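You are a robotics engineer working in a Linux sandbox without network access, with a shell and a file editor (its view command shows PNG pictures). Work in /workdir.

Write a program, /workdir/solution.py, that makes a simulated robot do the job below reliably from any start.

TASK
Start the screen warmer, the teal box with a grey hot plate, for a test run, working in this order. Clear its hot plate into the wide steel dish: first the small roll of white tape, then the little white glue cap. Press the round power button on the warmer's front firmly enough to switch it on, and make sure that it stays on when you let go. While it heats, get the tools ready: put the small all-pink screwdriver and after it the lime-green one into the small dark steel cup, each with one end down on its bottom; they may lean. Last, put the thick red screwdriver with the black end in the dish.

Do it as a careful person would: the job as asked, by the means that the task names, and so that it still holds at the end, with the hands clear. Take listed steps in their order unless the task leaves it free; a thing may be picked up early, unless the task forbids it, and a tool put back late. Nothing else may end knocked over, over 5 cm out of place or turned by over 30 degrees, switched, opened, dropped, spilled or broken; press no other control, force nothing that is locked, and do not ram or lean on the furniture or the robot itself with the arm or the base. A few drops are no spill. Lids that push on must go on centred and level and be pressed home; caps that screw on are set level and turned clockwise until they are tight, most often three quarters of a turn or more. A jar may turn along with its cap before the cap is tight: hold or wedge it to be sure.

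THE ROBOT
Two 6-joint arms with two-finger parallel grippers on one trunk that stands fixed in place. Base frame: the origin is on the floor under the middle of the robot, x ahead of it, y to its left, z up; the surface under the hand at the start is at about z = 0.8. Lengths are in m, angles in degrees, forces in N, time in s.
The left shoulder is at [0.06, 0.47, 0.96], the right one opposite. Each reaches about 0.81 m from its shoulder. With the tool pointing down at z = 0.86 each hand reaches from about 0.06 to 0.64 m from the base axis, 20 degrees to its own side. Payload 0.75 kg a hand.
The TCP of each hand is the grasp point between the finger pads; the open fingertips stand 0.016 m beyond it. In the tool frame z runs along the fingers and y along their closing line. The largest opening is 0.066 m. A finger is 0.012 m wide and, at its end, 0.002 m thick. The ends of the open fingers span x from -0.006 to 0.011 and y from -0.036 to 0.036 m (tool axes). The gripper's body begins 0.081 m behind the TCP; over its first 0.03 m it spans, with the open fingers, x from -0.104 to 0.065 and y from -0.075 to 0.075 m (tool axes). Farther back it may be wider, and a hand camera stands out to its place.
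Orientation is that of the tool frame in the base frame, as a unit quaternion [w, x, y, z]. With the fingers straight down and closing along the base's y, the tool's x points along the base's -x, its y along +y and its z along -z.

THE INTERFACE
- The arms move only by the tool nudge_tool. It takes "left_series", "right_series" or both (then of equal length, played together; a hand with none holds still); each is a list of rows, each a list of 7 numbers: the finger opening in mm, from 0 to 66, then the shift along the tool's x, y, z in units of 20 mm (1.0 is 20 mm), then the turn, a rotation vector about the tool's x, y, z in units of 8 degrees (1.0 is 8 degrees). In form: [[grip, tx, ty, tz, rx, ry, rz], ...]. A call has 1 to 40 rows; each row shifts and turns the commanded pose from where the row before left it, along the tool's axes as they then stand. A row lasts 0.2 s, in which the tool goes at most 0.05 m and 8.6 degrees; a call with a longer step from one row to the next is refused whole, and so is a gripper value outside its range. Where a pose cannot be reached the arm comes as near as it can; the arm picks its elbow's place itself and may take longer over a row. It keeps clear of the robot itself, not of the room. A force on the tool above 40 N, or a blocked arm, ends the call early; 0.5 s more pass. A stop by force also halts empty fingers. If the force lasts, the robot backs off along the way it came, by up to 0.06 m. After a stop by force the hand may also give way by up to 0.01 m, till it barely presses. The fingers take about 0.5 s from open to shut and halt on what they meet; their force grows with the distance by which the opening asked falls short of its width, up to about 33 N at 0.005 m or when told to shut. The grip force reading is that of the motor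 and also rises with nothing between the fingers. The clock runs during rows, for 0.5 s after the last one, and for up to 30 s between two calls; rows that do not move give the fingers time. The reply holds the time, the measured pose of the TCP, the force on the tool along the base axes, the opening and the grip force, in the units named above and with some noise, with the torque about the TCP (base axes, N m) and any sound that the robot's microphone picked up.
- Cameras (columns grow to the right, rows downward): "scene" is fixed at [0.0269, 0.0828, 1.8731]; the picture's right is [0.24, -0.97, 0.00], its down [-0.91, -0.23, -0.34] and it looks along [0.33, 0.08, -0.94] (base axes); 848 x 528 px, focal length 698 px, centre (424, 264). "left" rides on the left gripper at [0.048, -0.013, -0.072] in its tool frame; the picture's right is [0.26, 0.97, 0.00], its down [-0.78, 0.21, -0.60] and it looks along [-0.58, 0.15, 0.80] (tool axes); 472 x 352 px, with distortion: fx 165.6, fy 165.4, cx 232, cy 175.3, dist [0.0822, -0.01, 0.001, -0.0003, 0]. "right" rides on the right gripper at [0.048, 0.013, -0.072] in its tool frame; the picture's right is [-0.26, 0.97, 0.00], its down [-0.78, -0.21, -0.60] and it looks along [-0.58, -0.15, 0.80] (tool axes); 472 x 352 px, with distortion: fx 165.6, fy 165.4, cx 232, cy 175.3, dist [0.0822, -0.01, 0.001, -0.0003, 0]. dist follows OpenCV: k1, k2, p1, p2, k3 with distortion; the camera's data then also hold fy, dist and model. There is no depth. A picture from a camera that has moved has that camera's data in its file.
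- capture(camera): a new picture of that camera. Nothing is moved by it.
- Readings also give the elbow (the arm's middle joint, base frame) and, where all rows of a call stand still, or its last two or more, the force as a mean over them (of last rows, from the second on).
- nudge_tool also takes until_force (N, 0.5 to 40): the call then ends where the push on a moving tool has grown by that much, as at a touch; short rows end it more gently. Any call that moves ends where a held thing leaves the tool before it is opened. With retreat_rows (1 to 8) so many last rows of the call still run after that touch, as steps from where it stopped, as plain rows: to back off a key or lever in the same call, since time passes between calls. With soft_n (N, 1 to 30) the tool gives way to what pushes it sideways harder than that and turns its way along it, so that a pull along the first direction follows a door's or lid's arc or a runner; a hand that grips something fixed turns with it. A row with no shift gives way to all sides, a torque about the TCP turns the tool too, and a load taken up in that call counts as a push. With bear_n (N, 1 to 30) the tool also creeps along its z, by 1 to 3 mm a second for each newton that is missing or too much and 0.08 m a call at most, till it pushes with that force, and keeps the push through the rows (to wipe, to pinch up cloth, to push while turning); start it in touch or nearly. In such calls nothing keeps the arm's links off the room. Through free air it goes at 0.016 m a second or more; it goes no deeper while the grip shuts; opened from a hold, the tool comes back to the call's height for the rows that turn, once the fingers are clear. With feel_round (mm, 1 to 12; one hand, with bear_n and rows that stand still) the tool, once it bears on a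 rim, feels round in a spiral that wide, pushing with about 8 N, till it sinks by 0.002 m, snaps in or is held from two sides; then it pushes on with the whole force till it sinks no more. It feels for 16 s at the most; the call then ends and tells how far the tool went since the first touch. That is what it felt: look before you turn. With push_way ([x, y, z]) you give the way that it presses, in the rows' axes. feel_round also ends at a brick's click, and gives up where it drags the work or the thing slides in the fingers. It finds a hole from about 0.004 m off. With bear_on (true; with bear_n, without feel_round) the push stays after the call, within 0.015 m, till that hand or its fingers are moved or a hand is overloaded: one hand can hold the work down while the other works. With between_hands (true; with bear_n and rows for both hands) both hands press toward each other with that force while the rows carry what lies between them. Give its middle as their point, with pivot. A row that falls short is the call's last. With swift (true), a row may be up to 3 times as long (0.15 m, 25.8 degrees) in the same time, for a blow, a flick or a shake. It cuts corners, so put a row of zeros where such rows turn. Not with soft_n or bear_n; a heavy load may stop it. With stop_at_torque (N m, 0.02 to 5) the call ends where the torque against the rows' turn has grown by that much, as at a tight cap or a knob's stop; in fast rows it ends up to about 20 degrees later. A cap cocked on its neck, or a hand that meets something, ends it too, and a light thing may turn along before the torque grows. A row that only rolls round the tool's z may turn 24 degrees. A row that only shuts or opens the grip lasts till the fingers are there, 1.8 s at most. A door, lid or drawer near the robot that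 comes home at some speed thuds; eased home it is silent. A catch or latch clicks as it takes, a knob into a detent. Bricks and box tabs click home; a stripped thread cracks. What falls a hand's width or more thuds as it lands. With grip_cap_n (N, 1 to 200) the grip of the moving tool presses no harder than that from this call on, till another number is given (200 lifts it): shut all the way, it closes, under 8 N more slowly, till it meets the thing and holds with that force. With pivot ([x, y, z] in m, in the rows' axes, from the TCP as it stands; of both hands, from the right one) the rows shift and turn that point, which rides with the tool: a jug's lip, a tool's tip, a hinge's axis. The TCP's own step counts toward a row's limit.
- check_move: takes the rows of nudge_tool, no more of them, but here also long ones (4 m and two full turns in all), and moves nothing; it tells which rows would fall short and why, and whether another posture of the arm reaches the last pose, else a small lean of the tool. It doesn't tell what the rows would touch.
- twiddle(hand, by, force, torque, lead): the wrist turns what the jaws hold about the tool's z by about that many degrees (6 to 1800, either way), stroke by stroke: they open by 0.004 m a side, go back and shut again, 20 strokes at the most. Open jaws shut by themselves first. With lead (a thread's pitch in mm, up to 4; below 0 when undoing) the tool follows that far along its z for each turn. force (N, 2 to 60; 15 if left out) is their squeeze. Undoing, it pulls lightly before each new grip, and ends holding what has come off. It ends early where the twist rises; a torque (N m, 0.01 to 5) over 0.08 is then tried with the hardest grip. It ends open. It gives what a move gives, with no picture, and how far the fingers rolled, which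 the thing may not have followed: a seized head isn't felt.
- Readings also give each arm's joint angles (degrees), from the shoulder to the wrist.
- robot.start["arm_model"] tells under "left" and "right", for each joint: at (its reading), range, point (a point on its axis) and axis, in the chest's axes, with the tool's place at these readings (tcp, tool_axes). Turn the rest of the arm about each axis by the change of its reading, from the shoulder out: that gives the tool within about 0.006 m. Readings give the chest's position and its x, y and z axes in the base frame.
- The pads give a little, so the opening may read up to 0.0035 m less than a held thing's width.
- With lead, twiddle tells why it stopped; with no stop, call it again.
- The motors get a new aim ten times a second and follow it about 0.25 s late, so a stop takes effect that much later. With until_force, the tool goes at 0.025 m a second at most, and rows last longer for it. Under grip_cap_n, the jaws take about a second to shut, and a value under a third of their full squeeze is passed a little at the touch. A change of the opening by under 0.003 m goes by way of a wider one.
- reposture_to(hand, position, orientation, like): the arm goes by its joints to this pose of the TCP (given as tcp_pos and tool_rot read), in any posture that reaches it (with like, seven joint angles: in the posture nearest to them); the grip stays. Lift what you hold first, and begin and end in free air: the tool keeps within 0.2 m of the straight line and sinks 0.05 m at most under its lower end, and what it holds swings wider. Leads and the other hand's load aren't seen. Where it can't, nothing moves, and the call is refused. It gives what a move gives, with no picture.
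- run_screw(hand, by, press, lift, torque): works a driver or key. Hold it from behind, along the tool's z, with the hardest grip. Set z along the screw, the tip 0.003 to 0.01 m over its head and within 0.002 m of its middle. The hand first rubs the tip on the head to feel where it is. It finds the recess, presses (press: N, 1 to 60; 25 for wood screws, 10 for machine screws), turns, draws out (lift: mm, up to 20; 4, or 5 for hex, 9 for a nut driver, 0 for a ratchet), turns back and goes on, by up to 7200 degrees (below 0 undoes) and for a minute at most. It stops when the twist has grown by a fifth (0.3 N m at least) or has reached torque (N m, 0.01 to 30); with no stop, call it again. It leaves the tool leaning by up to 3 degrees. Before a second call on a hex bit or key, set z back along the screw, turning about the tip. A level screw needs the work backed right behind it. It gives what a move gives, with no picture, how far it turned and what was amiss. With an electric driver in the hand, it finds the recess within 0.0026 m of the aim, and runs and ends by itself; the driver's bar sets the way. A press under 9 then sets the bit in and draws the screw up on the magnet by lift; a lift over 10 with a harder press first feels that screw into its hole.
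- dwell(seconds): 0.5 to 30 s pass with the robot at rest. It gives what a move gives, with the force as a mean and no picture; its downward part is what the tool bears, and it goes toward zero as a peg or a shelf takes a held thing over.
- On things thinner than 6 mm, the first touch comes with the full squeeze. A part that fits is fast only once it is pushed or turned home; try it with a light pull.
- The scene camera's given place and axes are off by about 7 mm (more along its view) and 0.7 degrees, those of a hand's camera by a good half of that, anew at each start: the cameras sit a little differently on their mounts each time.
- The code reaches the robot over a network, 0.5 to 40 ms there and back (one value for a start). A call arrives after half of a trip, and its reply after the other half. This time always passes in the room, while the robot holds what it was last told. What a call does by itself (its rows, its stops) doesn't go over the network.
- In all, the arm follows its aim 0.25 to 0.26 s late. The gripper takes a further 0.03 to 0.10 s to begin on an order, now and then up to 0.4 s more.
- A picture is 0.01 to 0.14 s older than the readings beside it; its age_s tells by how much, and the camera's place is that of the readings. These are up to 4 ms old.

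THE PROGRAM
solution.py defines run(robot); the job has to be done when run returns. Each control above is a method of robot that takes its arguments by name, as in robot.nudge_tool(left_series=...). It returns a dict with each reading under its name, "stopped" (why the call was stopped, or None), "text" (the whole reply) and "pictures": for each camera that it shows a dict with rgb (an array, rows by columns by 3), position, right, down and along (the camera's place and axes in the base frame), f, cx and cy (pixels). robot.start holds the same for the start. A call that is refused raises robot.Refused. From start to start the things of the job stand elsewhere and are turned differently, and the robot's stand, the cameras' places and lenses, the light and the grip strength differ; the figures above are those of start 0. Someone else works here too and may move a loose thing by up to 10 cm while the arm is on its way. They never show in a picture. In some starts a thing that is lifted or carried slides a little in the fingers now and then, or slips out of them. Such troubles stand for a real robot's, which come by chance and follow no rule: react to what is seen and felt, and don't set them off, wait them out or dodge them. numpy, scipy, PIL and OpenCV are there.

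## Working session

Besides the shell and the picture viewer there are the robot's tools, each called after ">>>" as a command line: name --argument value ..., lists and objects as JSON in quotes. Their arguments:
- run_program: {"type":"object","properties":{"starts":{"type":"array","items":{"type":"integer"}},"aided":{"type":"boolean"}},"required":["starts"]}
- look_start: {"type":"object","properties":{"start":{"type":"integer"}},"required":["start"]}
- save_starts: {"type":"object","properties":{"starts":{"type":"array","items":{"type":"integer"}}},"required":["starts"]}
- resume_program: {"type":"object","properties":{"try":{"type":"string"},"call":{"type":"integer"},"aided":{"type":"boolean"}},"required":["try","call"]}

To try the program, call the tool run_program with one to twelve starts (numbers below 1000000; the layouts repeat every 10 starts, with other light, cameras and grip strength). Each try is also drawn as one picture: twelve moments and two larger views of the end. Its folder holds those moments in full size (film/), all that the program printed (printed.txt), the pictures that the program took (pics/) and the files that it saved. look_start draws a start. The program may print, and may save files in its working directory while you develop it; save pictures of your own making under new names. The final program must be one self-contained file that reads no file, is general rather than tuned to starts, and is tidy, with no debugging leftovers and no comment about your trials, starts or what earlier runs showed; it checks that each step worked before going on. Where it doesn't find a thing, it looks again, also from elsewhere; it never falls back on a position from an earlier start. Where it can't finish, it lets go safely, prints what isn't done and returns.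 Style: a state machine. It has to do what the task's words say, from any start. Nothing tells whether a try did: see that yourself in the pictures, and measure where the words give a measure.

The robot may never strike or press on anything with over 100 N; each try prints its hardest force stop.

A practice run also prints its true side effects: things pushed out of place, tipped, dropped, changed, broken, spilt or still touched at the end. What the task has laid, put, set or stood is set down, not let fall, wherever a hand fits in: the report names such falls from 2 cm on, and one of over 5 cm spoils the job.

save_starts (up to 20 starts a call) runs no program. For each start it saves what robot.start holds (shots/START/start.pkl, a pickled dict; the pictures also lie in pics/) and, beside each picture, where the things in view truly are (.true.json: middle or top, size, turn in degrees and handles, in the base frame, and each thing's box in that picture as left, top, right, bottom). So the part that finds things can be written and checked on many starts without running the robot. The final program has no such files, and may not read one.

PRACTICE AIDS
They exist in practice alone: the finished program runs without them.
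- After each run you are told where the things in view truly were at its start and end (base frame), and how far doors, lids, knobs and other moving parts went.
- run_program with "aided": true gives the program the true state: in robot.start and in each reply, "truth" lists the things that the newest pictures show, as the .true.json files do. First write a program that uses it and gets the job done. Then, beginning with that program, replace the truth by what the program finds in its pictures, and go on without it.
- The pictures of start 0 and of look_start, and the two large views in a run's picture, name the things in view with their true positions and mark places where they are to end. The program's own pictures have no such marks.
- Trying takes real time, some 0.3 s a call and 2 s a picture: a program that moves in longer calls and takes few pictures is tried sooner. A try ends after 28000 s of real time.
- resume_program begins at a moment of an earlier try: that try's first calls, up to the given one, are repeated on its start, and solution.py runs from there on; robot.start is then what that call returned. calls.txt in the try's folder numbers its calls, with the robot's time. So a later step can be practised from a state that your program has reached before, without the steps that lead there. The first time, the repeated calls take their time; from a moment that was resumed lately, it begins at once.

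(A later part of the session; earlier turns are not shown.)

```bash
cd /workdir && cat dev/src/04_calib.py dev/src/05_arm.py
```

```text
# ------------------------------------------------------------------------- calibration


class Features:
    """SIFT features of a view, taken from its picture rectified onto the table."""

    def __init__(self, view, bounds):
        height = view.position[2] - NOMINAL_TABLE_Z
        low = np.maximum(view.position[:2] - 2 * height, bounds[0])
        high = np.minimum(view.position[:2] + 2 * height, bounds[1])
        sheet = Sheet(low, high, NOMINAL_TABLE_Z, np.clip(height / 270, 0.6 * MM, 1.1 * MM))
        grey = cv2.cvtColor(view.rgb, cv2.COLOR_RGB2GRAY)
        image = view.sample((255 * (grey / 255) ** 0.6).astype(np.uint8), sheet.points)
        usable = (view.sample(view.clear, sheet.points) > 0.99).astype(np.uint8)
        usable = cv2.erode(usable, np.ones((9, 9)))
        sift = cv2.SIFT_create(3000, contrastThreshold=0.02, enable_precise_upscale=True)
        spots = {k.pt: k for k in sift.detect(image, usable) if k.size < 14}
        for spot in spots.values():
            spot.angle = 0
        spots, descriptors = sift.compute(image, list(spots.values()))
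        if not spots:
            raise Setback(f"the {view.camera} camera shows no detail of the bench")
        self.points = sheet.place([spot.pt[::-1] for spot in spots])
        self.bearings = view.bearings(view.project(self.points))
        self.descriptors = np.sqrt(descriptors / (descriptors.sum(axis=1, keepdims=True) + 1))

    def match(self, other):
        """Index pairs of alike features that also agree about the table's plane."""
        likeness = self.descriptors @ other.descriptors.T
        apart = cdist(self.points, other.points)
        likeness[apart > 0.07] = 0
        rows = np.arange(len(likeness))
        best = likeness.argmax(axis=1)
        mutual = likeness.argmax(axis=0)[best] == rows
        first = likeness[rows, best]
        likeness[rows, best] = 0
        good = mutual & (first > 0.85) & (1 - first < 0.6 * (1 - likeness.max(axis=1)))
        pairs = np.column_stack([rows[good], best[good]])
        if len(pairs) >= 10:
            here, there = self.points[pairs[:, 0], :2], other.points[pairs[:, 1], :2]
            _, agree = cv2.findHomography(here / MM, there / MM, cv2.RANSAC, 2.5)
            if agree is not None and agree.sum() >= 10:
                return pairs[agree[:, 0] > 0]
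        return pairs[:0]


class Calibration:
    """Where the hands and cameras truly are, as opposed to where they are read.

    The unknowns are each arm's joint offsets, each camera's seat on its mount and the
    table's height. They are fitted to features that several views have in common.
    """

    JOINTS = {"left": slice(0, 6), "right": slice(12, 18)}
    MOUNT = {"left": slice(6, 12), "right": slice(18, 24), "scene": slice(24, 30)}
    ARM_SPREAD = [1.0 * DEG] * 3 + [3.0 * DEG] * 3 + [4 * MM] * 3 + [0.4 * DEG] * 3
    SPREAD = np.array(2 * ARM_SPREAD + [8 * MM] * 3 + [0.7 * DEG] * 3 + [5 * MM])
    VIEW_SPREAD = np.array([0.5 * MM] * 3 + [0.12 * DEG] * 3)

    def __init__(self, chains):
        self.chains = chains
        self.values = np.zeros(len(self.SPREAD))

    @property
    def table(self):
        return NOMINAL_TABLE_Z + self.values[-1]

    def offsets(self, side):
        return self.values[self.JOINTS[side]]

    def correction(self, side, joints, values=None):
        """The motion that takes whatever rides on a hand from its read to its true place."""
        values = self.values if values is None else values
        true, read = self.chains[side].forward(joints + [values[self.JOINTS[side]], np.zeros(6)])
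        return true @ np.linalg.inv(read)

    def camera_pose(self, view, values=None):
        values = self.values if values is None else values
        seat = values[self.MOUNT[view.camera]]
        pose = view.read_pose @ make_pose(seat[:3], rotation(seat[3:]))
        if view.camera in SIDES:
            pose = self.correction(view.camera, view.joints, values) @ pose
        return pose

    def fit(self, views, bounds):
        """Adjusts the unknowns; tells for each view how many features bear it out."""
        owner, track, bearings, points = self._tracks([Features(v, bounds) for v in views])
        poses = np.array([self.camera_pose(view) for view in views])
        focal = np.array([view.focal[0] for view in views])[owner]
        across = unit(np.cross(bearings, [0, 1, 0]))
        normals = np.stack([across, np.cross(bearings, across)], axis=1) * focal[:, None, None]
        for softness in np.maximum(20 * 0.65 ** np.arange(16), 0.7):
            miss = self._step(views, poses, points, owner, track, normals, softness)
        for view in views:
            view.pose = self.camera_pose(view)
        return np.bincount(owner, miss < 1.0, len(views))

    @staticmethod
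    def _tracks(features):
        """Joins matched features into tracks that each stand for one point of the bench."""
        first = np.cumsum([0] + [len(f.points) for f in features])
        links = np.concatenate([
            features[i].match(features[j]) + (first[i], first[j])
            for i, j in itertools.combinations(range(len(features)), 2)
        ])
        if len(links) < 100:
            raise Setback("the cameras' pictures have too little in common")
        graph = sparse.coo_matrix((np.ones(len(links)), links.T), shape=(first[-1],) * 2)
        label = connected_components(graph, directed=False)[1]
        shared = np.bincount(label)[label] >= 2
        owner = np.repeat(np.arange(len(features)), np.diff(first))[shared]
        _, sample, track = np.unique(label[shared], return_index=True, return_inverse=True)
        bearings = np.concatenate([f.bearings for f in features])[shared]
        points = np.concatenate([f.points for f in features])[shared][sample]
        return owner, track, bearings, points

    def _step(self, views, poses, points, owner, track, normals, softness):
        """One Gauss-Newton step of the bundle adjustment; returns the misses in pixels."""
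        count, unknowns = len(points), len(self.values)
        size = 6 * len(views) + unknowns

        def rows(values, first_column, width):
            """Sparse Jacobian rows, each with one run of values from its first column on."""
            values = values.reshape(-1, values.shape[-1])
            columns = first_column.reshape(-1, 1) + np.arange(values.shape[1])
            starts = np.arange(len(values) + 1) * values.shape[1]
            shape = (len(values), width)
            return sparse.csr_matrix((values.ravel(), columns.ravel(), starts), shape=shape)

        # Each feature's ray should pass through its point.
        offset = points[track] - poses[owner, :3, 3]
        distance = np.linalg.norm(offset, axis=1)[:, None, None]
        ray = unit(offset)[:, None, :]
        planes = normals @ np.swapaxes(poses[owner, :3, :3], 1, 2)
        error = np.sum(planes * ray, axis=2)
        miss = np.linalg.norm(error, axis=1)
        weight = (2 / np.sqrt(1 + (miss / softness) ** 2))[:, None, None]
        slope = (planes - error[..., None] * ray) / distance * weight
        turn = np.cross(planes, ray) * weight
        by_point = [rows(slope, np.repeat(3 * track, 2), 3 * count)]
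        by_camera = [rows(np.dstack([-slope, turn]), np.repeat(6 * owner, 2), size)]
        errors = [(error * weight[..., 0]).ravel()]

        # Most points lie on the table or on flat things; none lies under it.
        rise = points[:, 2] - self.table
        spread = np.where(rise > 0, 2.5 * MM, 1.5 * MM)
        weight = 0.3 / np.sqrt(spread**2 + rise**2)[:, None]
        by_point.append(rows(weight, 3 * np.arange(count) + 2, 3 * count))
        by_camera.append(rows(-weight, np.full(count, size - 1), size))
        errors.append(rise * weight[:, 0])

        # Each view stands near where the unknowns put it, and these are small.
        prior = np.diag(1 / np.r_[np.tile(self.VIEW_SPREAD, len(views)), self.SPREAD])
        departure = []
        for i, view in enumerate(views):
            expected = self.camera_pose(view)
            departure.append(difference(poses[i], expected))
            for k, probe in enumerate(np.eye(unknowns) * 1e-5):
                change = difference(self.camera_pose(view, self.values + probe), expected) / 1e-5
                prior[6 * i : 6 * i + 6, k - unknowns] = -change / self.VIEW_SPREAD
        departure = np.r_[np.ravel(departure), self.values] * np.diag(prior)

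        by_point, by_camera = sparse.vstack(by_point), sparse.vstack(by_camera)
        errors = np.concatenate(errors)
        blocks = (by_point.T @ by_point + sparse.identity(3 * count)).tobsr((3, 3))
        blocks.data = np.linalg.inv(blocks.data)
        mixed = by_camera.T @ by_point
        pull = by_point.T @ errors
        normal = (by_camera.T @ by_camera - mixed @ blocks @ mixed.T).toarray() + prior.T @ prior
        gradient = by_camera.T @ errors - mixed @ (blocks @ pull) + prior.T @ departure
        step = -np.linalg.solve(normal, gradient)
        points -= (blocks @ (pull + mixed.T @ step)).reshape(-1, 3)
        for i in range(len(views)):
            poses[i] = nudged(poses[i], step[6 * i : 6 * i + 6])
        self.values += step[-unknowns:]
        return miss


# -------------------------------------------------------------------------------- arms


def joint_path(waypoints, count):
    """Joint angles along straight lines between the waypoints, so many to each line."""
    lines = [np.linspace(a, b, count + 1)[1:] for a, b in zip(waypoints, waypoints[1:])]
    return np.vstack([waypoints[0], *lines])


class Rig:
    """The robot as a whole: its newest readings, its calibration, arms and cameras."""

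    def __init__(self, robot):
        self.robot = robot
        self.readings = robot.start
        start = robot.start
        chest = make_pose(start["chest position"], np.transpose(start["chest axes"]))
        chains = {side: Chain(start["arm_model"][side], chest) for side in SIDES}
        self.calibration = Calibration(chains)
        self.arms = {side: Arm(self, side, chains[side]) for side in SIDES}

    def pause(self, seconds):
        self.readings = self.robot.dwell(seconds=seconds)

    def look(self, camera):
        """A new view in which the robot's own parts are masked."""
        view = View(camera, self.robot.capture(camera=camera)["pictures"][camera])
        if camera in SIDES:
            view.joints = self.arms[camera].read_joints()
        view.pose = self.calibration.camera_pose(view)
        for side, arm in self.arms.items():
            if camera in (side, "scene"):
                for corners in arm.pieces(whole=camera == "scene"):
                    view.hide(corners, margin=3)
        return view


class Arm:
    """One arm. Poses and joint angles are true ones, unless their name says "read".

    Friction lets each joint trail its command within some play; the shoulder's grows with
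    the lever that the arm's weight has. The lag is how far each is reckoned to trail now.
    """

    PLAY = np.array([0.08, 0.3, 0.37, 0.07, 0.15, 0.17]) * DEG
    PLAY_PER_LEVER = np.array([0, 3.0, 0, 0, 0, 0]) * DEG

    def __init__(self, rig, side, chain):
        self.rig = rig
        self.side = side
        self.chain = chain
        self.outward = 1 if side == "left" else -1
        self.grip = FULL_OPENING
        self.load = None
        self.aim = self.read_pose()
        self.lag = np.zeros(6)

    def reading(self, name):
        return np.array(self.rig.readings[f"{self.side}_{name}"], float)

    def read_joints(self):
        return self.chain.angles(self.reading("joint angles"))

    def read_pose(self):
        axes = Rotation.from_quat(np.roll(self.reading("tool_rot"), -1)).as_matrix()
        return make_pose(self.reading("tcp_pos"), axes)

    @property
    def offsets(self):
        return self.rig.calibration.offsets(self.side)

    @property
    def joints(self):
        return self.read_joints() + self.offsets

    @property
    def pose(self):
        return self.rig.calibration.correction(self.side, self.read_joints()) @ self.read_pose()

    @property
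    def opening(self):
        return float(self.reading("opening"))

    def holds(self):
        return self.opening > 2.5 * MM

    def station(self, swing, radius, height, turn, tilt):
        """A pose given about the shoulder, with its angles in degrees.

        Swing and turn count toward the arm's own side, the height from the table.
        """
        azimuth = swing * self.outward * DEG
        position = self.chain.shoulder + radius * level(azimuth)
        position[2] = NOMINAL_TABLE_Z + height
        return make_pose(position, tool_axes(azimuth + turn * self.outward * DEG, tilt * DEG))

    def pieces(self, whole):
        """Convex bodies that cover the fingers or the whole arm."""
        hand = finger_pieces(self.opening) + [box_corners(box) for box in HAND_BOXES if whole]
        pieces = [carry(self.pose, corners) for corners in hand]
        if whole:
            joints = self.chain.frames(self.joints)[2][[1, 2, 4]]
            cube = box_corners([(-0.04, 0.04)] * 3)
            pieces += [np.vstack([a + cube, b + cube]) for a, b in zip(joints, joints[1:])]
        return pieces

    def play(self, joints):
        """The least and the most by which the joints can trail their commands while at rest."""
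        lever = np.linalg.norm(self.chain.reach(self.chain.forward(joints))[:2])
        return -self.PLAY - lever * self.PLAY_PER_LEVER, self.PLAY

    def send(self, aims, **options):
        """Leads the commanded pose through these poses, one row each."""
        for first in range(0, len(aims), 40):
            poses = np.array([self.aim, *aims[first : first + 40]])
            steps = np.linalg.inv(poses[:-1]) @ poses[1:]
            grips = np.full(len(steps), self.grip / MM)
            turns = rotation_vector(steps[:, :3, :3]) / (8 * DEG)
            rows = np.column_stack([grips, steps[:, :3, 3] / 0.02, turns]).tolist()
            reply = self.rig.robot.nudge_tool(**{f"{self.side}_series": rows}, **options)
            self.rig.readings = reply
            if reply["stopped"]:
                self.aim, self.lag = self.read_pose(), np.zeros(6)
                raise Setback(f"the {self.side} arm {reply['stopped']}")
            self.aim = poses[-1]

    def fold(self):
        """Brings an elbow that is about straight, or beyond, to the side that is planned for.

        With the wrist near its limit, only an elbow on that side gives the hand's pose.
        """
        joints = self.read_joints()
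        if self.chain.bend(joints) < 6 * DEG:
            path = [self.chain.inverse(self.aim)]
            for bend in (0, 12 * DEG, 30 * DEG):
                joints[1:3] += np.array([-0.6, 1]) * (bend - self.chain.bend(joints))
                joints[4] = self.chain.limits[4, 1] - 2 * DEG
                path.append(joints.copy())
            self.send(list(self.chain.forward(joint_path(path, 4))))
            self.lag = np.zeros(6)
            dbg('folded', self.reading('joint angles'), joints / DEG)

    def lead(self, path, lags):
        """Moves the joints along the path, with commands that are ahead of it by the lags."""
        aim = self.chain.inverse(self.aim)
        commands = aim + (path - self.chain.inverse(self.pose)) + (np.array(lags) - self.lag)
        aims = []
        for ends in zip([aim, *commands], commands):
            rows = self.rows_needed(difference(*self.chain.forward(np.array(ends))), 0.23)
            aims += list(self.chain.forward(joint_path(ends, int(rows) + 1)[1:]))
        self.send(aims + aims[-1:])
        self.lag = lags[-1]

    def follow(self, path):
        """Moves through these sets of joint angles, taking up a joint's play where it turns."""
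        lags = [self.lag]
        for last, joints in zip([self.chain.inverse(self.pose), *path], path):
            lags.append(np.clip(lags[-1] + 20 * (joints - last), *self.play(joints)))
        self.lead(path, lags[1:])

    def set_grip(self, opening, **options):
        """Opens or shuts the fingers, with the joints eased so that they don't creep."""
        joints = self.chain.inverse(self.pose)
        self.lead(joints[None], [np.mean(self.play(joints), axis=0)])
        self.grip = float(np.clip(opening, 0, FULL_OPENING))
        self.send([self.aim] * 3, **options)

    @staticmethod
    def pace(rows):
        """The shares of a move at which its rows end, so that it starts and ends gently."""
        count = max(int(np.ceil(rows)), 1)
        steps = np.r_[0.3, 0.65, np.ones(count - 1), 0.65, 0.3] if count > 2 else np.ones(count)
        return np.cumsum(steps) / steps.sum()

    @staticmethod
    def rows_needed(change, speed):
        distance, angle = np.linalg.norm(np.reshape(change, (2, 3)), axis=1)
        return max(distance / speed, angle / min(speed / 0.33, 40 * DEG)) / ROW_TIME

    def swing(self, waypoints, speed=0.2):
        """Moves through these sets of joint angles, turning all joints evenly between."""
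        path = joint_path([self.chain.inverse(self.pose), *waypoints], 30)
        poses = self.chain.forward(path)
        rows = [self.rows_needed(difference(b, a), speed) for a, b in zip(poses, poses[1:])]
        rows = np.maximum(rows, np.abs(np.diff(path, axis=0))[:, :3].max(axis=1) / (5 * DEG))
        rows = np.cumsum([0.0, *rows])
        ends = self.pace(rows[-1]) * rows[-1]
        self.follow(np.transpose([np.interp(ends, rows, angles) for angles in path.T]))

    def slide(self, change, speed=0.05):
        """Shifts and turns the hand evenly, the TCP in a straight line."""
        shares = self.pace(self.rows_needed(change, speed))
        self.follow(self.chain.inverse(nudged(self.pose, shares[:, None] * change)))

    def shift(self, way, speed=0.05):
        self.slide(np.r_[way, 0, 0, 0], speed)

    def rise(self, height):
        """Lifts the hand without stretching the arm any further."""
        pose, bend = self.pose, min(self.chain.bend(self.joints), EASY_BEND)
        self.slide(difference(self.chain.drawn_in(shifted(pose, height * UP), bend), pose))

    def steer(self, pose, speed=0.05, tries=3):
        """Moves straight to the pose and corrects what it misses; gives the distance left.

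        The corrections are short, so the soft joints press only lightly on what is in the way.
        """
        for most in [np.inf] + [5 * MM] * (tries - 1):
            error = difference(pose, self.pose)
            distance, angle = np.linalg.norm(error.reshape(2, 3), axis=1)
            if distance < 2 * MM and angle < 1.2 * DEG:
                break
            self.slide(error * min(1, most / max(distance, MM)), speed)
            dbg('  step', difference(pose, self.pose)[:3] / MM, self.reading('force'))
        return np.linalg.norm(difference(pose, self.pose)[:3])
```

```bash
cd /workdir && cat dev/src/06_shapes.py
```

```text
# ------------------------------------------------------------------------------ shapes

# Ranges of hue (degrees), saturation and value.
COLOURS = {
    "lime": ((58, 105), (0.3, 2), (0.15, 2)),
    "orange": ((0, 28), (0.62, 2), (0.2, 2)),
    "red": ((-15, 18), (0.52, 2), (0.15, 2)),
    "pink": ((-32, 8), (0.2, 0.62), (0.3, 2)),
    "teal": ((172, 215), (0.3, 2), (0.08, 0.55)),
    "white": ((-360, 360), (-1, 0.22), (0.42, 2)),
    "black": ((-360, 360), (-1, 2), (-1, 0.12)),
}


def circle(radius, spacing):
    """Evenly spread outward directions for points on a circle."""
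    count = int(np.clip(2 * np.pi * radius / spacing, 8, 64))
    return level(np.arange(count) * 2 * np.pi / count)


def along(start, end, spacing):
    """The middles of equal pieces of a stretch."""
    count = max(int(round(abs(end - start) / spacing)), 1)
    return start + (np.arange(count) + 0.5) * (end - start) / count


def box_distance(excess):
    """Signed distance from a box, given by how far a point lies beyond each pair of faces."""
    return np.linalg.norm(np.maximum(excess, 0), axis=-1) + np.minimum(excess.max(axis=-1), 0)


class Shape:
    """How a thing looks: marks where pictures of it show an edge or a colour.

    A mark holds a point, a direction or weight, and the normals of the two faces of which
    one has to be turned to the camera. The origin is the thing's middle. The x axis of a
    round thing is turned to each camera, so that its outline stays at the same marks.
    """

    round = True
    slender = False
    colour = None
    probe = np.zeros(3)

    def __init__(self, name, least_merit, radius, length):
        self.name = name
        self.least_merit = least_merit
        self.radius = radius
        self.length = length
        self.marks = {}
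        ring = radius * circle(radius, 30 * MM)
        self.hull = np.concatenate([ring - length / 2 * UP, ring + length / 2 * UP])

    def depth_below(self, lean):
        return self.length / 2

    def mark(self, cue, points, values, normal, other_normal=None):
        columns = (points, values, normal, normal if other_normal is None else other_normal)
        marks = np.stack(np.broadcast_arrays(*columns), axis=-2).reshape(-1, 4, 3)
        self.marks[cue] = np.concatenate([self.marks.get(cue, marks[:0]), marks])

    def mark_ring(self, height, radius, outward, facing):
        """A circular edge between a wall that faces out (1) or in (-1) and an end face."""
        out = circle(radius, 3 * MM)
        points = radius * out + height * UP
        self.mark("edge", points, np.cross(UP, out), outward * out, facing * UP)


class Solid(Shape):
    """A solid of revolution, from its sections: (length in mm, radius in mm, colour)."""

    def __init__(self, name, least_merit, colour, sections):
        lengths, radii, colours = zip(*sections)
        super().__init__(name, least_merit, max(radii) * MM, sum(lengths) * MM)
        self.colour = colour
        self.slender = self.length > 6 * self.radius
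        self.radii = np.array(radii) * MM
        self.ends = np.cumsum((0,) + lengths) * MM - self.length / 2
        middles = (self.ends[:-1] + self.ends[1:]) / 2
        self.balance = np.average(middles, weights=self.radii**2 * lengths)
        self.spine = np.linspace(-0.5, 0.5, 12)[:, None] * self.length * UP
        front, side = np.eye(3)[:2]
        for start, end, radius, tint in zip(self.ends, self.ends[1:], self.radii, colours):
            if radius > 2 * MM:
                outline = along(start, end, 3 * MM)[:, None, None] * UP
                self.mark("edge", outline + [radius * side, -radius * side], UP, front)
            if tint:
                middle = along(start, end, 4 * MM)[:, None, None] * UP
                inside = radius * level(np.array([-40, 0, 40]) * DEG)
                self.mark(tint, middle + inside, 1.0, front)
                if tint != "white":
                    beside = (radius + 4 * MM) * side
                    self.mark(tint, middle + [beside, -beside], -1.5, front)
        around = np.r_[0, self.radii, 0]
        for height, below, above in zip(self.ends, around, around[1:]):
            if abs(below - above) > 1.6 * MM:
                self.mark_ring(height, max(below, above), 1, np.sign(below - above))
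        self.skin = np.concatenate([
            radius * circle(radius, 7 * MM) + height * UP
            for start, end, radius in zip(self.ends, self.ends[1:], self.radii)
            for height in np.linspace(start, end, int((end - start) / (8 * MM)) + 2)
        ])

    def radius_at(self, height):
        return self.radii[np.searchsorted(self.ends[1:-1], height)]

    def depth_below(self, lean):
        """How far the lowest point lies under the middle when the axis leans so."""
        lean = np.asarray(lean)[..., None]
        ends = np.maximum(-self.ends[:-1] * np.cos(lean), -self.ends[1:] * np.cos(lean))
        return np.max(ends + self.radii * np.abs(np.sin(lean)), axis=-1)

    def distance(self, points):
        """How far points, given in the thing's own frame, are from it."""
        height = points[..., 2]
        across = np.hypot(points[..., 0], points[..., 1]) - self.radius_at(height)
        return box_distance(np.stack([across, np.abs(height) - self.length / 2], axis=-1))


class Roll(Solid):
    """A white roll, whose upper rim gleams."""

    def __init__(self, name, least_merit, height, radius, bore):
        super().__init__(name, least_merit, "white", [(height, radius, None)])
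        rim, out = (radius + bore) / 2 * MM, circle(self.radius, 4 * MM)
        self.probe = rim * np.eye(3)[1]
        for end in (-1, 1):
            face = end * self.length / 2 * UP
            self.mark_ring(face[2], bore * MM, 0, end)
            self.mark("gleam", face + rim * out, 1.0, end * UP)
            self.mark("gleam", face + (rim - 5 * MM) * out, -0.5, end * UP)
            self.mark("gleam", face + (rim + 5 * MM) * out, -0.5, end * UP)


class Cap(Solid):
    """A white cone on a flange, whose narrow end gleams."""

    def __init__(self, name, least_merit, height, flange, foot, top):
        super().__init__(name, least_merit, "white", [(height, flange, None)])
        self.marks = {}
        self.probe = self.length / 2 * UP
        front, side = np.eye(3)[:2]
        for way in (side, -side):
            low, high = foot * MM * way - self.probe + 3 * MM * UP, top * MM * way + self.probe
            self.mark("edge", np.linspace(low, high, 9)[1:], unit(high - low), front)
        out = circle(top * MM, 1.5 * MM)
        self.mark("edge", top * MM * out + self.probe, np.cross(UP, out), out, UP)
        self.mark("gleam", 0.5 * top * MM * out + self.probe, 1.0, UP, front)
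        self.mark("gleam", 2.5 * top * MM * out + self.probe, -1.5, UP, front)
        out = circle(self.radius, 3 * MM)
        for rise in (0, 3 * MM):
            ring = (flange - 0.6) * MM * out - self.probe + rise * UP
            self.mark("edge", ring, np.cross(UP, out), out + rise / MM * 0.2 * UP)


class Vessel(Shape):
    """A round, open vessel with a sloping wall; the measures are in mm.

    The leans, in degrees, are those at which a screwdriver may rest in it.
    """

    WALL = 1.5 * MM

    def __init__(self, name, least_merit, height, rim, floor_height, floor, leans):
        super().__init__(name, least_merit, rim * MM, height * MM)
        self.leans = np.array(leans) * DEG
        self.floor_radius = floor * MM
        self.floor = floor_height * MM - self.length / 2
        self.mark_ring(self.length / 2, self.radius, 0, 1)
        # The floor's edge shows only where the camera sees it over the near part of the rim.
        out = circle(self.floor_radius, 3 * MM)
        edge = self.floor_radius * out + self.floor * UP
        to_rim = np.sqrt(self.radius**2 - edge[:, 1:2] ** 2) - edge[:, :1]
        over_rim = to_rim * UP - (self.length / 2 - self.floor) * level(0.0)
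        self.mark("edge", edge, np.cross(UP, out), over_rim)

    def near_wall(self, pose, camera):
        """Convex pieces of the part of the wall that hides the inside from the camera."""
        out = level(np.arange(25) * 15 * DEG)
        rim = carry(pose, self.radius * out + self.length / 2 * UP)
        foot = carry(pose, self.floor_radius * out - self.length / 2 * UP)
        outside = np.cross(np.diff(rim, axis=0), (rim - foot)[1:])
        hiding = np.flatnonzero(np.sum(outside * (camera - rim[1:]), axis=1) > 0)
        return [np.vstack([rim[i : i + 2], foot[i : i + 2]]) for i in hiding]

    def distance(self, points):
        """How far points, given in the vessel's own frame, are from its wall."""
        outward = np.hypot(points[..., 0], points[..., 1]) - self.floor_radius
        upward = points[..., 2] - self.floor
        flare, rise = self.radius - self.WALL - self.floor_radius, self.length / 2 - self.floor
        share = np.clip((outward * flare + upward * rise) / (flare**2 + rise**2), -0.2, 1)
        return np.hypot(outward - share * flare, upward - share * rise) - self.WALL

    def room_inside(self, points):
        """Like distance, but negative for points that are outside and below the rim."""
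        upward = (points[..., 2] - self.floor) / (self.length / 2 - self.floor)
        wall = self.floor_radius + upward * (self.radius - self.floor_radius)
        outside = (np.hypot(points[..., 0], points[..., 1]) > wall) & (upward < 1)
        return np.where(outside, -1, 1) * self.distance(points) - 2 * self.WALL * outside


class Warmer(Shape):
    """A teal box under a grey plate. Its x axis points out of a long side."""

    round = False
    colour = "white"
    BODY = np.array([75, 110, 42]) * MM
    PLATE = np.array([70, 104, 42]) * MM
    probe = BODY * UP

    def __init__(self, name, least_merit):
        super().__init__(name, least_merit, np.hypot(*self.BODY[:2]), 2 * self.BODY[2])
        self.floor = self.BODY[2]
        self.hull = box_corners(np.outer(self.BODY, (-1, 1)))
        for out in level(np.arange(4) * np.pi / 2):
            side = np.cross(UP, out)
            reach = np.abs(side) @ self.PLATE - 8 * MM
            line = along(-reach, reach, 8 * MM)[:, None] * side
            edge = line + (out + UP) * self.PLATE
            self.mark("edge", edge, side, UP)
            self.mark("white", edge - 8 * MM * out, 1.0, UP)
            self.mark("white", edge + 5 * MM * out, -1.0, UP)
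            for height in (-25 * MM, 25 * MM):
                self.mark("teal", line[::2] + out * self.BODY + height * UP, 1.0, out - 0.2 * UP)

    def distance(self, points):
        return box_distance(np.abs(points) - self.BODY)


class Button(Shape):
    """A black disc in a grey bezel on a teal wall.

    Its z axis points out of the wall and its x axis down; the display lies to its left.
    """

    STANDOFF = 5 * MM
    DISPLAY = np.column_stack(grid(np.arange(-7, 4), np.arange(-73, -36), -5)) * MM

    def __init__(self, name, least_merit):
        super().__init__(name, least_merit, 8.5 * MM, 0.0)
        self.mark_ring(0.0, 6.5 * MM, 0, 1)
        self.mark_ring(-2 * MM, self.radius, 0, 1)
        out = circle(self.radius, 4 * MM)
        self.mark("teal", 14 * MM * out - 4 * MM * UP, 1.0, UP)
        self.mark("teal", 6 * MM * out, -1.0, UP)


WARMER = Warmer("screen warmer", 0.45)
BUTTON = Button("power button", 0.5)
DISH = Vessel("steel dish", 0.3, height=42, rim=75.5, floor_height=14, floor=63, leans=(72, 80, 88))
CUP = Vessel("steel cup", 0.29, height=52, rim=32.5, floor_height=4, floor=24.5, leans=(15, 30, 45))
TAPE = Roll("tape roll", 0.35, height=14, radius=16.5, bore=14)
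CAP = Cap("glue cap", 0.35, height=22, flange=6.3, foot=4.9, top=2.9)
# The screwdrivers' sections run from the tip to the rear end.
PINK = Solid("pink screwdriver", 0.38, "pink", [
    (11, 1, None), (9, 2.5, None), (15, 3.5, "pink"), (15, 6.3, "pink"), (22, 5, "pink"),
    (15, 6.3, "pink"), (19, 4.7, "pink"), (10, 8, "pink"),
])
GREEN = Solid("lime-green screwdriver", 0.36, "lime", [
    (18, 1, None), (10, 4.5, None), (43, 6.5, "lime"), (32, 5.3, "lime"), (9, 10.5, "orange"),
])
RED = Solid("red screwdriver", 0.28, "red", [
    (19, 1, None), (17, 4, None), (5, 8, "white"), (83, 8, "red"), (3, 8, "white"),
    (8, 9, "black"),
])
```

```bash
cd /workdir && cat dev/src/07_see.py
```

```text
# -------------------------------------------------------------------------- perception


@functools.lru_cache(maxsize=120)
def cue_image(view, cue, blur):
    """A view's edges, as doubled angles with a length up to 1, or its likeness to a colour."""
    if blur:
        image = cv2.GaussianBlur(cue_image(view, cue, 0), None, blur)
        return image * np.float32(np.hypot(1, blur / 2)) if cue == "edge" else image
    image = cv2.GaussianBlur(view.rgb.astype(np.float32) / 255, None, 0.6)
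    if cue == "edge":
        image = np.sqrt(image + 0.02)
        dx, dy = (cv2.Sobel(image, -1, *order, scale=1 / 8) for order in ((1, 0), (0, 1)))
        xx, yy, xy = (np.mean(p, axis=2) * view.clear for p in (dx * dx, dy * dy, dx * dy))
        scale = 0.6 * (xx + yy) + cv2.GaussianBlur(xx + yy, None, 2) + 0.004**2
        return cv2.GaussianBlur(np.dstack([yy - xx, -2 * xy]) / scale[..., None], None, 0.5)
    grey = cv2.cvtColor(image, cv2.COLOR_RGB2GRAY)
    if cue == "around":
        return cv2.resize(ndimage.percentile_filter(grey[1::3, 1::3], 78, 11), grey.shape[::-1])
    if cue == "gleam":
        excess = grey / (cue_image(view, "around", 0) + 0.01) - 1
        return cue_image(view, "white", 0) * np.clip(excess / 0.1, 0, 1)
    hsv = cv2.split(cv2.cvtColor(image, cv2.COLOR_RGB2HSV))
    hsv = (np.where(hsv[0] > 270, hsv[0] - 360, hsv[0]), *hsv[1:])
    likeness = view.clear
    for values, (low, high), softness in zip(hsv, COLOURS[cue], (10, 0.15, 0.1)):
        inside = np.minimum(values - low, high - values) / softness
        likeness = likeness * np.clip(inside + 0.5, 0, 1)
    return likeness


def evidence(shape, poses, view, blur):
    """For each pose: the agreement of edges and of colours, and the share of each in view."""
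    camera = np.einsum("ni,nij->nj", view.position - poses[:, :3, 3], poses[:, :3, :3])
    if shape.round:
        spin = rotation(heading_of(camera)[:, None] * UP)
        poses = make_pose(poses[:, :3, 3], poses[:, :3, :3] @ spin)
        camera = np.einsum("ni,nij->nj", camera, spin)
    blur = blur / np.median(view.pixel_size(poses[:, :3, 3]))
    blur = 0 if blur < 0.7 else min(2 ** round(np.log2(blur)), 8)
    sums = np.zeros((3, 2, len(poses)))
    for cue, marks in shape.marks.items():
        points, values, *normals = marks.transpose(1, 0, 2)
        facing = np.maximum(*(camera @ n.T - np.sum(n * points, axis=1) for n in normals)) > 0
        pixels = view.project(carry(poses, points))
        seen = facing * lookup(view.clear, pixels)
        found = lookup(cue_image(view, cue, blur), pixels)
        if cue == "gleam":
            # Nothing can outshine a glare, so there the outline has to do.
            seen *= lookup(cue_image(view, "around", 0), pixels) < 0.9
        if cue == "edge":
            run = view.project(carry(poses, points + 0.5 * MM * values)) - pixels
            x, y = run[..., 0], run[..., 1]
            found = (found[..., 0] * (x * x - y * y) + found[..., 1] * 2 * x * y)
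            found, weight = found / (x * x + y * y + 1e-9), np.ones(len(points))
        else:
            found, weight = found * values[:, 0], np.maximum(values[:, 0], 0)
        sums[:, int(cue != "edge")] += np.sum(found * seen, 1), seen @ weight, facing @ weight
    return sums[:2] / np.maximum(sums[2], 1)


def weigh(shape, poses, views, blur=0.0):
    """The evidence of all views together; nearer views count for more."""
    total = np.zeros((2, 2, len(poses)))
    for view in views:
        pixels = view.project(poses[:, :3, 3])
        margin = max(shape.radius, shape.length / 2) / view.pixel_size(poses[:, :3, 3])
        size = np.array(view.clear.shape[::-1]) / 2
        shown = np.flatnonzero(np.max(np.abs(pixels - size) - size, axis=1) < margin.clip(0, 200))
        for first in range(0, len(shown), 2000):
            some = shown[first : first + 2000]
            weight = MM / np.maximum(view.pixel_size(poses[some, :3, 3]), 0.7 * MM)
            total[..., some] += evidence(shape, poses[some], view, blur) * weight
    return total


def merit(shape, poses, views, blur=0.0):
    """The mean agreement, toned down where little of the thing is seen.

    In sharp pictures a colour counts only as far as the outline bears it out.
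    """
    agreement, seen = weigh(shape, poses, views, blur)
    seen += min(0.05 + 0.1 * len(views), 0.4)
    outline = agreement[0] / seen[0]
    if len(shape.marks) == 1:
        return outline
    return np.minimum(agreement.sum(axis=0) / seen.sum(axis=0), 1.0 if blur else 2 * outline)


def refine(shape, pose, views, freedom, stiffness=0.004):
    """The pose near this one that fits the views best.

    Each row of the freedom is a change of pose of about the size that is to be expected.
    """
    shares, spread = np.zeros(len(freedom)), 1.0
    for blur in (min(2.5 * MM, shape.radius / 4), 1.0 * MM, 0.0):
        def score(trials):
            poses = nudged(pose, trials @ freedom)
            return merit(shape, poses, views, blur) - stiffness * np.sum(trials**2, axis=1)

        shares, best = maximise(score, shares, spread, rounds=5, count=64)
        spread *= 0.45
    return nudged(pose, shares @ freedom), best


def resting(shape, places, heading, lean):
    """Poses in which the shape's lower end is at these places and just touches down."""
    axes = axis_axes(heading, lean)
    middle = places + axes[..., 2] * np.sign(axes[..., 2:, 2].round(6)) * shape.length / 2
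    middle[..., 2] = places[..., 2] + shape.depth_below(lean)
    return make_pose(middle, axes)


def showing_colour(shape, poses, views):
    """Those of the poses at which some view shows the shape's main colour."""
    if shape.colour is None:
        return poses
    points = carry(poses, shape.probe[None])[:, 0]
    likeness = [view.sample(cue_image(view, shape.colour, 1), points) for view in views]
    return poses[np.max(likeness, axis=0) > 0.3]


def best_match(shape, seeds, views, freedom, tries=4):
    """Refines the most promising seeds; gives the best pose and its merit."""
    if not len(seeds):
        return None, 0.0
    blur = 1.2 * MM if shape is CAP else max(2.5 * MM, shape.radius / 25)
    merits = merit(shape, seeds, views, blur)
    size = max(shape.length / 2, shape.radius)
    matches = []
    for _ in range(tries):
        seed = seeds[np.argmax(merits)]
        matches.append(refine(shape, seed, views, freedom(shape, seed)))
        apart = np.linalg.norm(seeds[:, :3, 3] - seed[:3, 3], axis=1) / size
        turned = np.linalg.norm(seeds[:, :3, 2] - seed[:3, 2], axis=1)
        merits[apart + turned < 0.6] = -1
    return max(matches, key=lambda match: match[1])


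def match_load(shape, tool, held, view):
    """The pose of a held thing, which may have slid and swivelled between the pads."""
    freedom = np.zeros((5, 6))
    freedom[:3, :3] = tool[:3, :3].T * [[4 * MM], [0.5 * MM], [3 * MM]]
    freedom[3:, 3:] = tool[:3, 1:3].T * [[6 * DEG], [1 * DEG]]
    expected = refine(shape, tool @ held, [view], freedom)
    slide, swivel = grid(span(0.3 * shape.length, 4 * MM), span(80 * DEG, 8 * DEG))
    swivel = rotation(swivel[:, None] * (0, 1, 0))
    seeds = tool @ make_pose(TIP - swivel @ TIP, swivel) @ held
    seeds = shifted(seeds, slide[:, None] * seeds[:, :3, 2])
    other = best_match(shape, seeds, [view], lambda *_: freedom, tries=2)
    # A pose that hides behind the fingers fits easily; the other has to explain more as well.
    shown = evidence(shape, np.array([expected[0], other[0]]), view, 0)[0].sum(axis=0)
    return other if other[1] > expected[1] + 0.08 and shown[1] > 1.3 * shown[0] else expected


class Bench:
    """Where the things were last seen, and what room they leave."""

    LOW, HIGH = np.array([0.15, -0.85]), np.array([0.85, 0.95])

    def __init__(self):
        self.table = NOMINAL_TABLE_Z
        self.poses = {}
        self.doubted = set()
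        self.first_view = None

    def knows(self, shape):
        return shape in self.poses and shape not in self.doubted

    def middle(self, shape):
        return self.poses[shape][:3, 3]

    def local(self, shape, points):
        return (points - self.middle(shape)) @ self.poses[shape][:3, :3]

    def over(self, holder, points):
        """Tells which points are above the warmer or within a vessel's rim."""
        if holder not in self.poses:
            return np.zeros(points.shape[:-1], bool)
        flat = self.local(holder, points)[..., :2]
        if holder is WARMER:
            return np.all(np.abs(flat) < WARMER.PLATE[:2], axis=-1)
        return np.linalg.norm(flat, axis=-1) < holder.radius

    def holders(self):
        return [holder for holder in (WARMER, DISH, CUP) if holder in self.poses]

    def holder_at(self, place):
        """The warmer or vessel that a thing at this place rests in, or None for the table."""
        return next((holder for holder in self.holders() if self.over(holder, place)), None)

    def ground(self, points):
        """The height of what a thing would rest on at these places."""
        height = np.full(points.shape[:-1], self.table)
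        for holder in self.holders():
            height[self.over(holder, points)] = self.middle(holder)[2] + holder.floor
        return height

    def distance(self, points, shapes):
        """For each set of points, its least distance from these shapes, up to 0.1 m."""
        nearest = np.full(points.shape[:-2], 0.1)
        for shape in shapes:
            size = np.hypot(shape.radius, shape.length / 2)
            offset = points - self.middle(shape)
            near = np.einsum("...i,...i", offset, offset) < (size + 0.05) ** 2
            distance = np.full(near.shape, 0.1)
            distance[near] = shape.distance(self.local(shape, points[near]))
            nearest = np.minimum(nearest, distance.min(axis=-1))
        return nearest

    def seeds(self, shape, holder, upright, centre, reach):
        """Batches of poses in which the shape might rest there, near the centre if given."""
        step = 10 * MM if shape is WARMER else 2 * MM if shape is CAP else 4 * MM
        low, high = self.LOW, self.HIGH
        if centre is not None:
            low, high = centre[:2] - reach, centre[:2] + reach
        places = Sheet(low, high, self.table, step).points.reshape(-1, 3)
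        if isinstance(shape, Solid):
            places[:, 2] = self.ground(places)
            places = places[self.over(holder, places) if holder else places[:, 2] == self.table]
        headings, leans = [0.0], [0.0]
        if shape is WARMER:
            headings = np.arange(90, 270, 6) * DEG
        elif not upright:
            headings, leans = np.arange(0, 360, 10 if shape.slender else 24) * DEG, [90 * DEG]
            if shape.slender and isinstance(holder, Vessel):
                leans = [*holder.leans, *(np.pi - holder.leans)]
        for heading, lean in itertools.product(headings, leans):
            yield resting(shape, places, heading, lean)

    @staticmethod
    def freedom(shape, pose, flat=False):
        """The ways in which a resting thing may differ from the pose that stands for it."""
        shift, turn = np.eye(6)[:3], np.eye(6)[3:]
        leaning = lean_of(pose) > 5 * DEG
        changes = [3 * MM * shift[0], 3 * MM * shift[1]]
        if leaning or shape is WARMER:
            changes.append((4 if shape is WARMER or shape.slender else 12) * DEG * turn[2])
        if not flat:
            changes.append(2.5 * MM * shift[2])
        if leaning and not flat:
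            changes.append(4 * DEG * unit(np.cross(UP, pose[:3, 2])) @ turn)
        return np.array(changes)

    def unhidden(self, shape, holder, views):
        """The views with those bodies masked that would hide the shape where it rests."""
        if isinstance(shape, Vessel):
            others = [thing for thing in self.contents(shape) if thing.slender]
        elif isinstance(holder, Vessel):
            return [v.without(holder.near_wall(self.poses[holder], v.position)) for v in views]
        elif holder or shape is WARMER:
            return views
        else:
            others = self.holders()
        bodies = [carry(self.poses[other], other.hull) for other in others]
        return [view.without(bodies) for view in views]

    def newly_there(self, poses, views):
        """Drops the poses at which the scene camera sees no change since the start."""
        points = poses[:, :3, 3]
        for view in views:
            if view.camera == "scene":
                change = cv2.blur(cv2.absdiff(view.rgb, self.first_view.rgb), (3, 3)).max(axis=2)
                seen = view.sample(view.clear * self.first_view.clear, points) > 0.9
                return poses[~seen | (view.sample(change, points) > 20)]
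        return poses

    def match_on(self, shape, holder, views, centre=None, reach=0.0):
        """The best pose of the shape on this ground, and its merit.

        A small thing on its side fits more by chance, and has to fit better for that.
        """
        clear, matches = self.unhidden(shape, holder, views), []
        small = shape in (TAPE, CAP)
        for upright in (True, False) if small else (not shape.slender,):
            batches = self.seeds(shape, holder, upright, centre, reach)
            seeds = np.concatenate([showing_colour(shape, batch, clear) for batch in batches])
            if small and holder is None:
                seeds = self.newly_there(seeds, views)
            if isinstance(holder, Vessel):
                room = holder.room_inside(self.local(holder, carry(seeds, shape.spine)))
                seeds = seeds[room.min(axis=1) > 0]
            pose, quality = best_match(shape, seeds, clear, self.freedom)
            matches.append((pose, quality - 0.1 * (small and not upright)))
        dbg_match(shape, holder, matches, views)
        return max(matches, key=lambda match: match[1])

    def match_in_place(self, shape, views, flat):
        """The best pose of the shape close to where it was last seen, and its merit."""
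        pose = self.poses[shape]
        views = self.unhidden(shape, self.holder_at(pose[:3, 3]), views)
        return refine(shape, pose, views, self.freedom(shape, pose, flat))

    def match(self, shape, views, centre=None, reach=0.13):
        """A pose of the shape that fits the views, or else the best there is, and its merit.

        A loose thing is looked for on the same ground as the centre first. The place where
        it was last seen is favoured, unless that is in doubt.
        """
        expected, others = None, []
        if isinstance(shape, Solid):
            expected = None if centre is None else self.holder_at(centre)
            others = [holder for holder in (None, *self.holders()) if holder is not expected]
        matches = [self.match_on(shape, expected, views, centre, reach)]
        if self.knows(shape):
            pose, quality = self.match_in_place(shape, views, flat=False)
            dbg('in place', shape.name, round(quality, 2), (pose - self.poses[shape])[:3, 3] / MM)
            matches.append((pose, quality + 0.05))
        if centre is None or max(match[1] for match in matches) < shape.least_merit:
            matches += [self.match_on(shape, holder, views, centre, reach) for holder in others]
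        return max(matches, key=lambda match: match[1])

    def contents(self, holder):
        things = [shape for shape in self.poses if isinstance(shape, Solid)]
        return [thing for thing in things if self.holder_at(self.middle(thing)) is holder]

    def note(self, shape, pose, quality):
        """Takes the pose over if it is good enough, and else doubts the old one.

        A vessel takes its contents along.
        """
        if quality < shape.least_merit:
            self.doubted.add(shape)
            return False
        self.doubted.discard(shape)
        for thing in self.contents(shape):
            shift = (pose[:3, 3] - self.middle(shape)) * (1, 1, 0)
            self.poses[thing] = shifted(self.poses[thing], shift)
        self.poses[shape] = pose
        return True

    def update(self, shape, views, centre=None, reach=0.13):
        """Notes where the shape is if the views show it well enough; tells whether they do."""
        return self.note(shape, *self.match(shape, views, centre, reach))

    def follow(self, shape, views):
        """Brings the shape's place up to date; tells whether the views show it still there."""
        pose, quality = self.match_in_place(shape, views, flat=True)
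        dbg('follow', shape.name, round(quality, 2), (pose - self.poses[shape])[:3, 3] / MM, [v.index for v in views])
        _STASH.append((shape.name, pose, quality, [v.index for v in views]))
        return self.note(shape, pose, quality)

    def gone(self, shape, view):
        """Tells whether the view has the shape's place in plain sight, without the shape."""
        pose = self.poses[shape]
        clear = self.unhidden(shape, self.holder_at(pose[:3, 3]), [view])[0]
        if evidence(shape, pose[None], clear, 0)[1, 0, 0] < 0.6:
            return False
        quality = self.match_in_place(shape, [view], flat=True)[1]
        dbg('gone?', shape.name, round(quality, 2), view.index)
        return quality < 0.85 * shape.least_merit

    def rests_in(self, thing, vessel):
        """Tells whether the thing is within the vessel, with its lowest part on the bottom."""
        skin = self.local(vessel, carry(self.poses[thing], thing.skin))
        lowest = skin[np.argmin(skin[:, 2])]
        return np.hypot(*lowest[:2]) < vessel.radius and lowest[2] < vessel.floor + 10 * MM

    def match_button(self, views):
        """The button's pose on the warmer's front, and its merit."""
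        warmer = self.poses[WARMER]
        places = np.column_stack(grid(
            WARMER.BODY[0] + Button.STANDOFF, span(0.1, 2 * MM), span(0.026, 2 * MM)
        ))
        seeds = warmer @ make_pose(places, axis_axes(0.0, 90 * DEG))
        freedom = np.hstack([seeds[0, :3, :3].T, np.zeros((3, 3))]) * [[2 * MM], [2 * MM], [MM]]
        return best_match(BUTTON, seeds, views, lambda *_: freedom)


def display_lit(button, view):
    """Tells whether bright digits show in the display that lies beside the button."""
    points = carry(button, Button.DISPLAY)
    seen = view.sample(view.clear, points) > 0.9
    if seen.mean() < 0.6:
        raise Setback("the warmer's display is hidden")
    brightness = view.sample(view.rgb, points)[seen].max(axis=1).astype(float)
    dbg('display', np.percentile(brightness, [10, 50, 90, 95]), view.index)
    dark, bright = np.percentile(brightness, (10, 90))
    return bright > dark + 70
```

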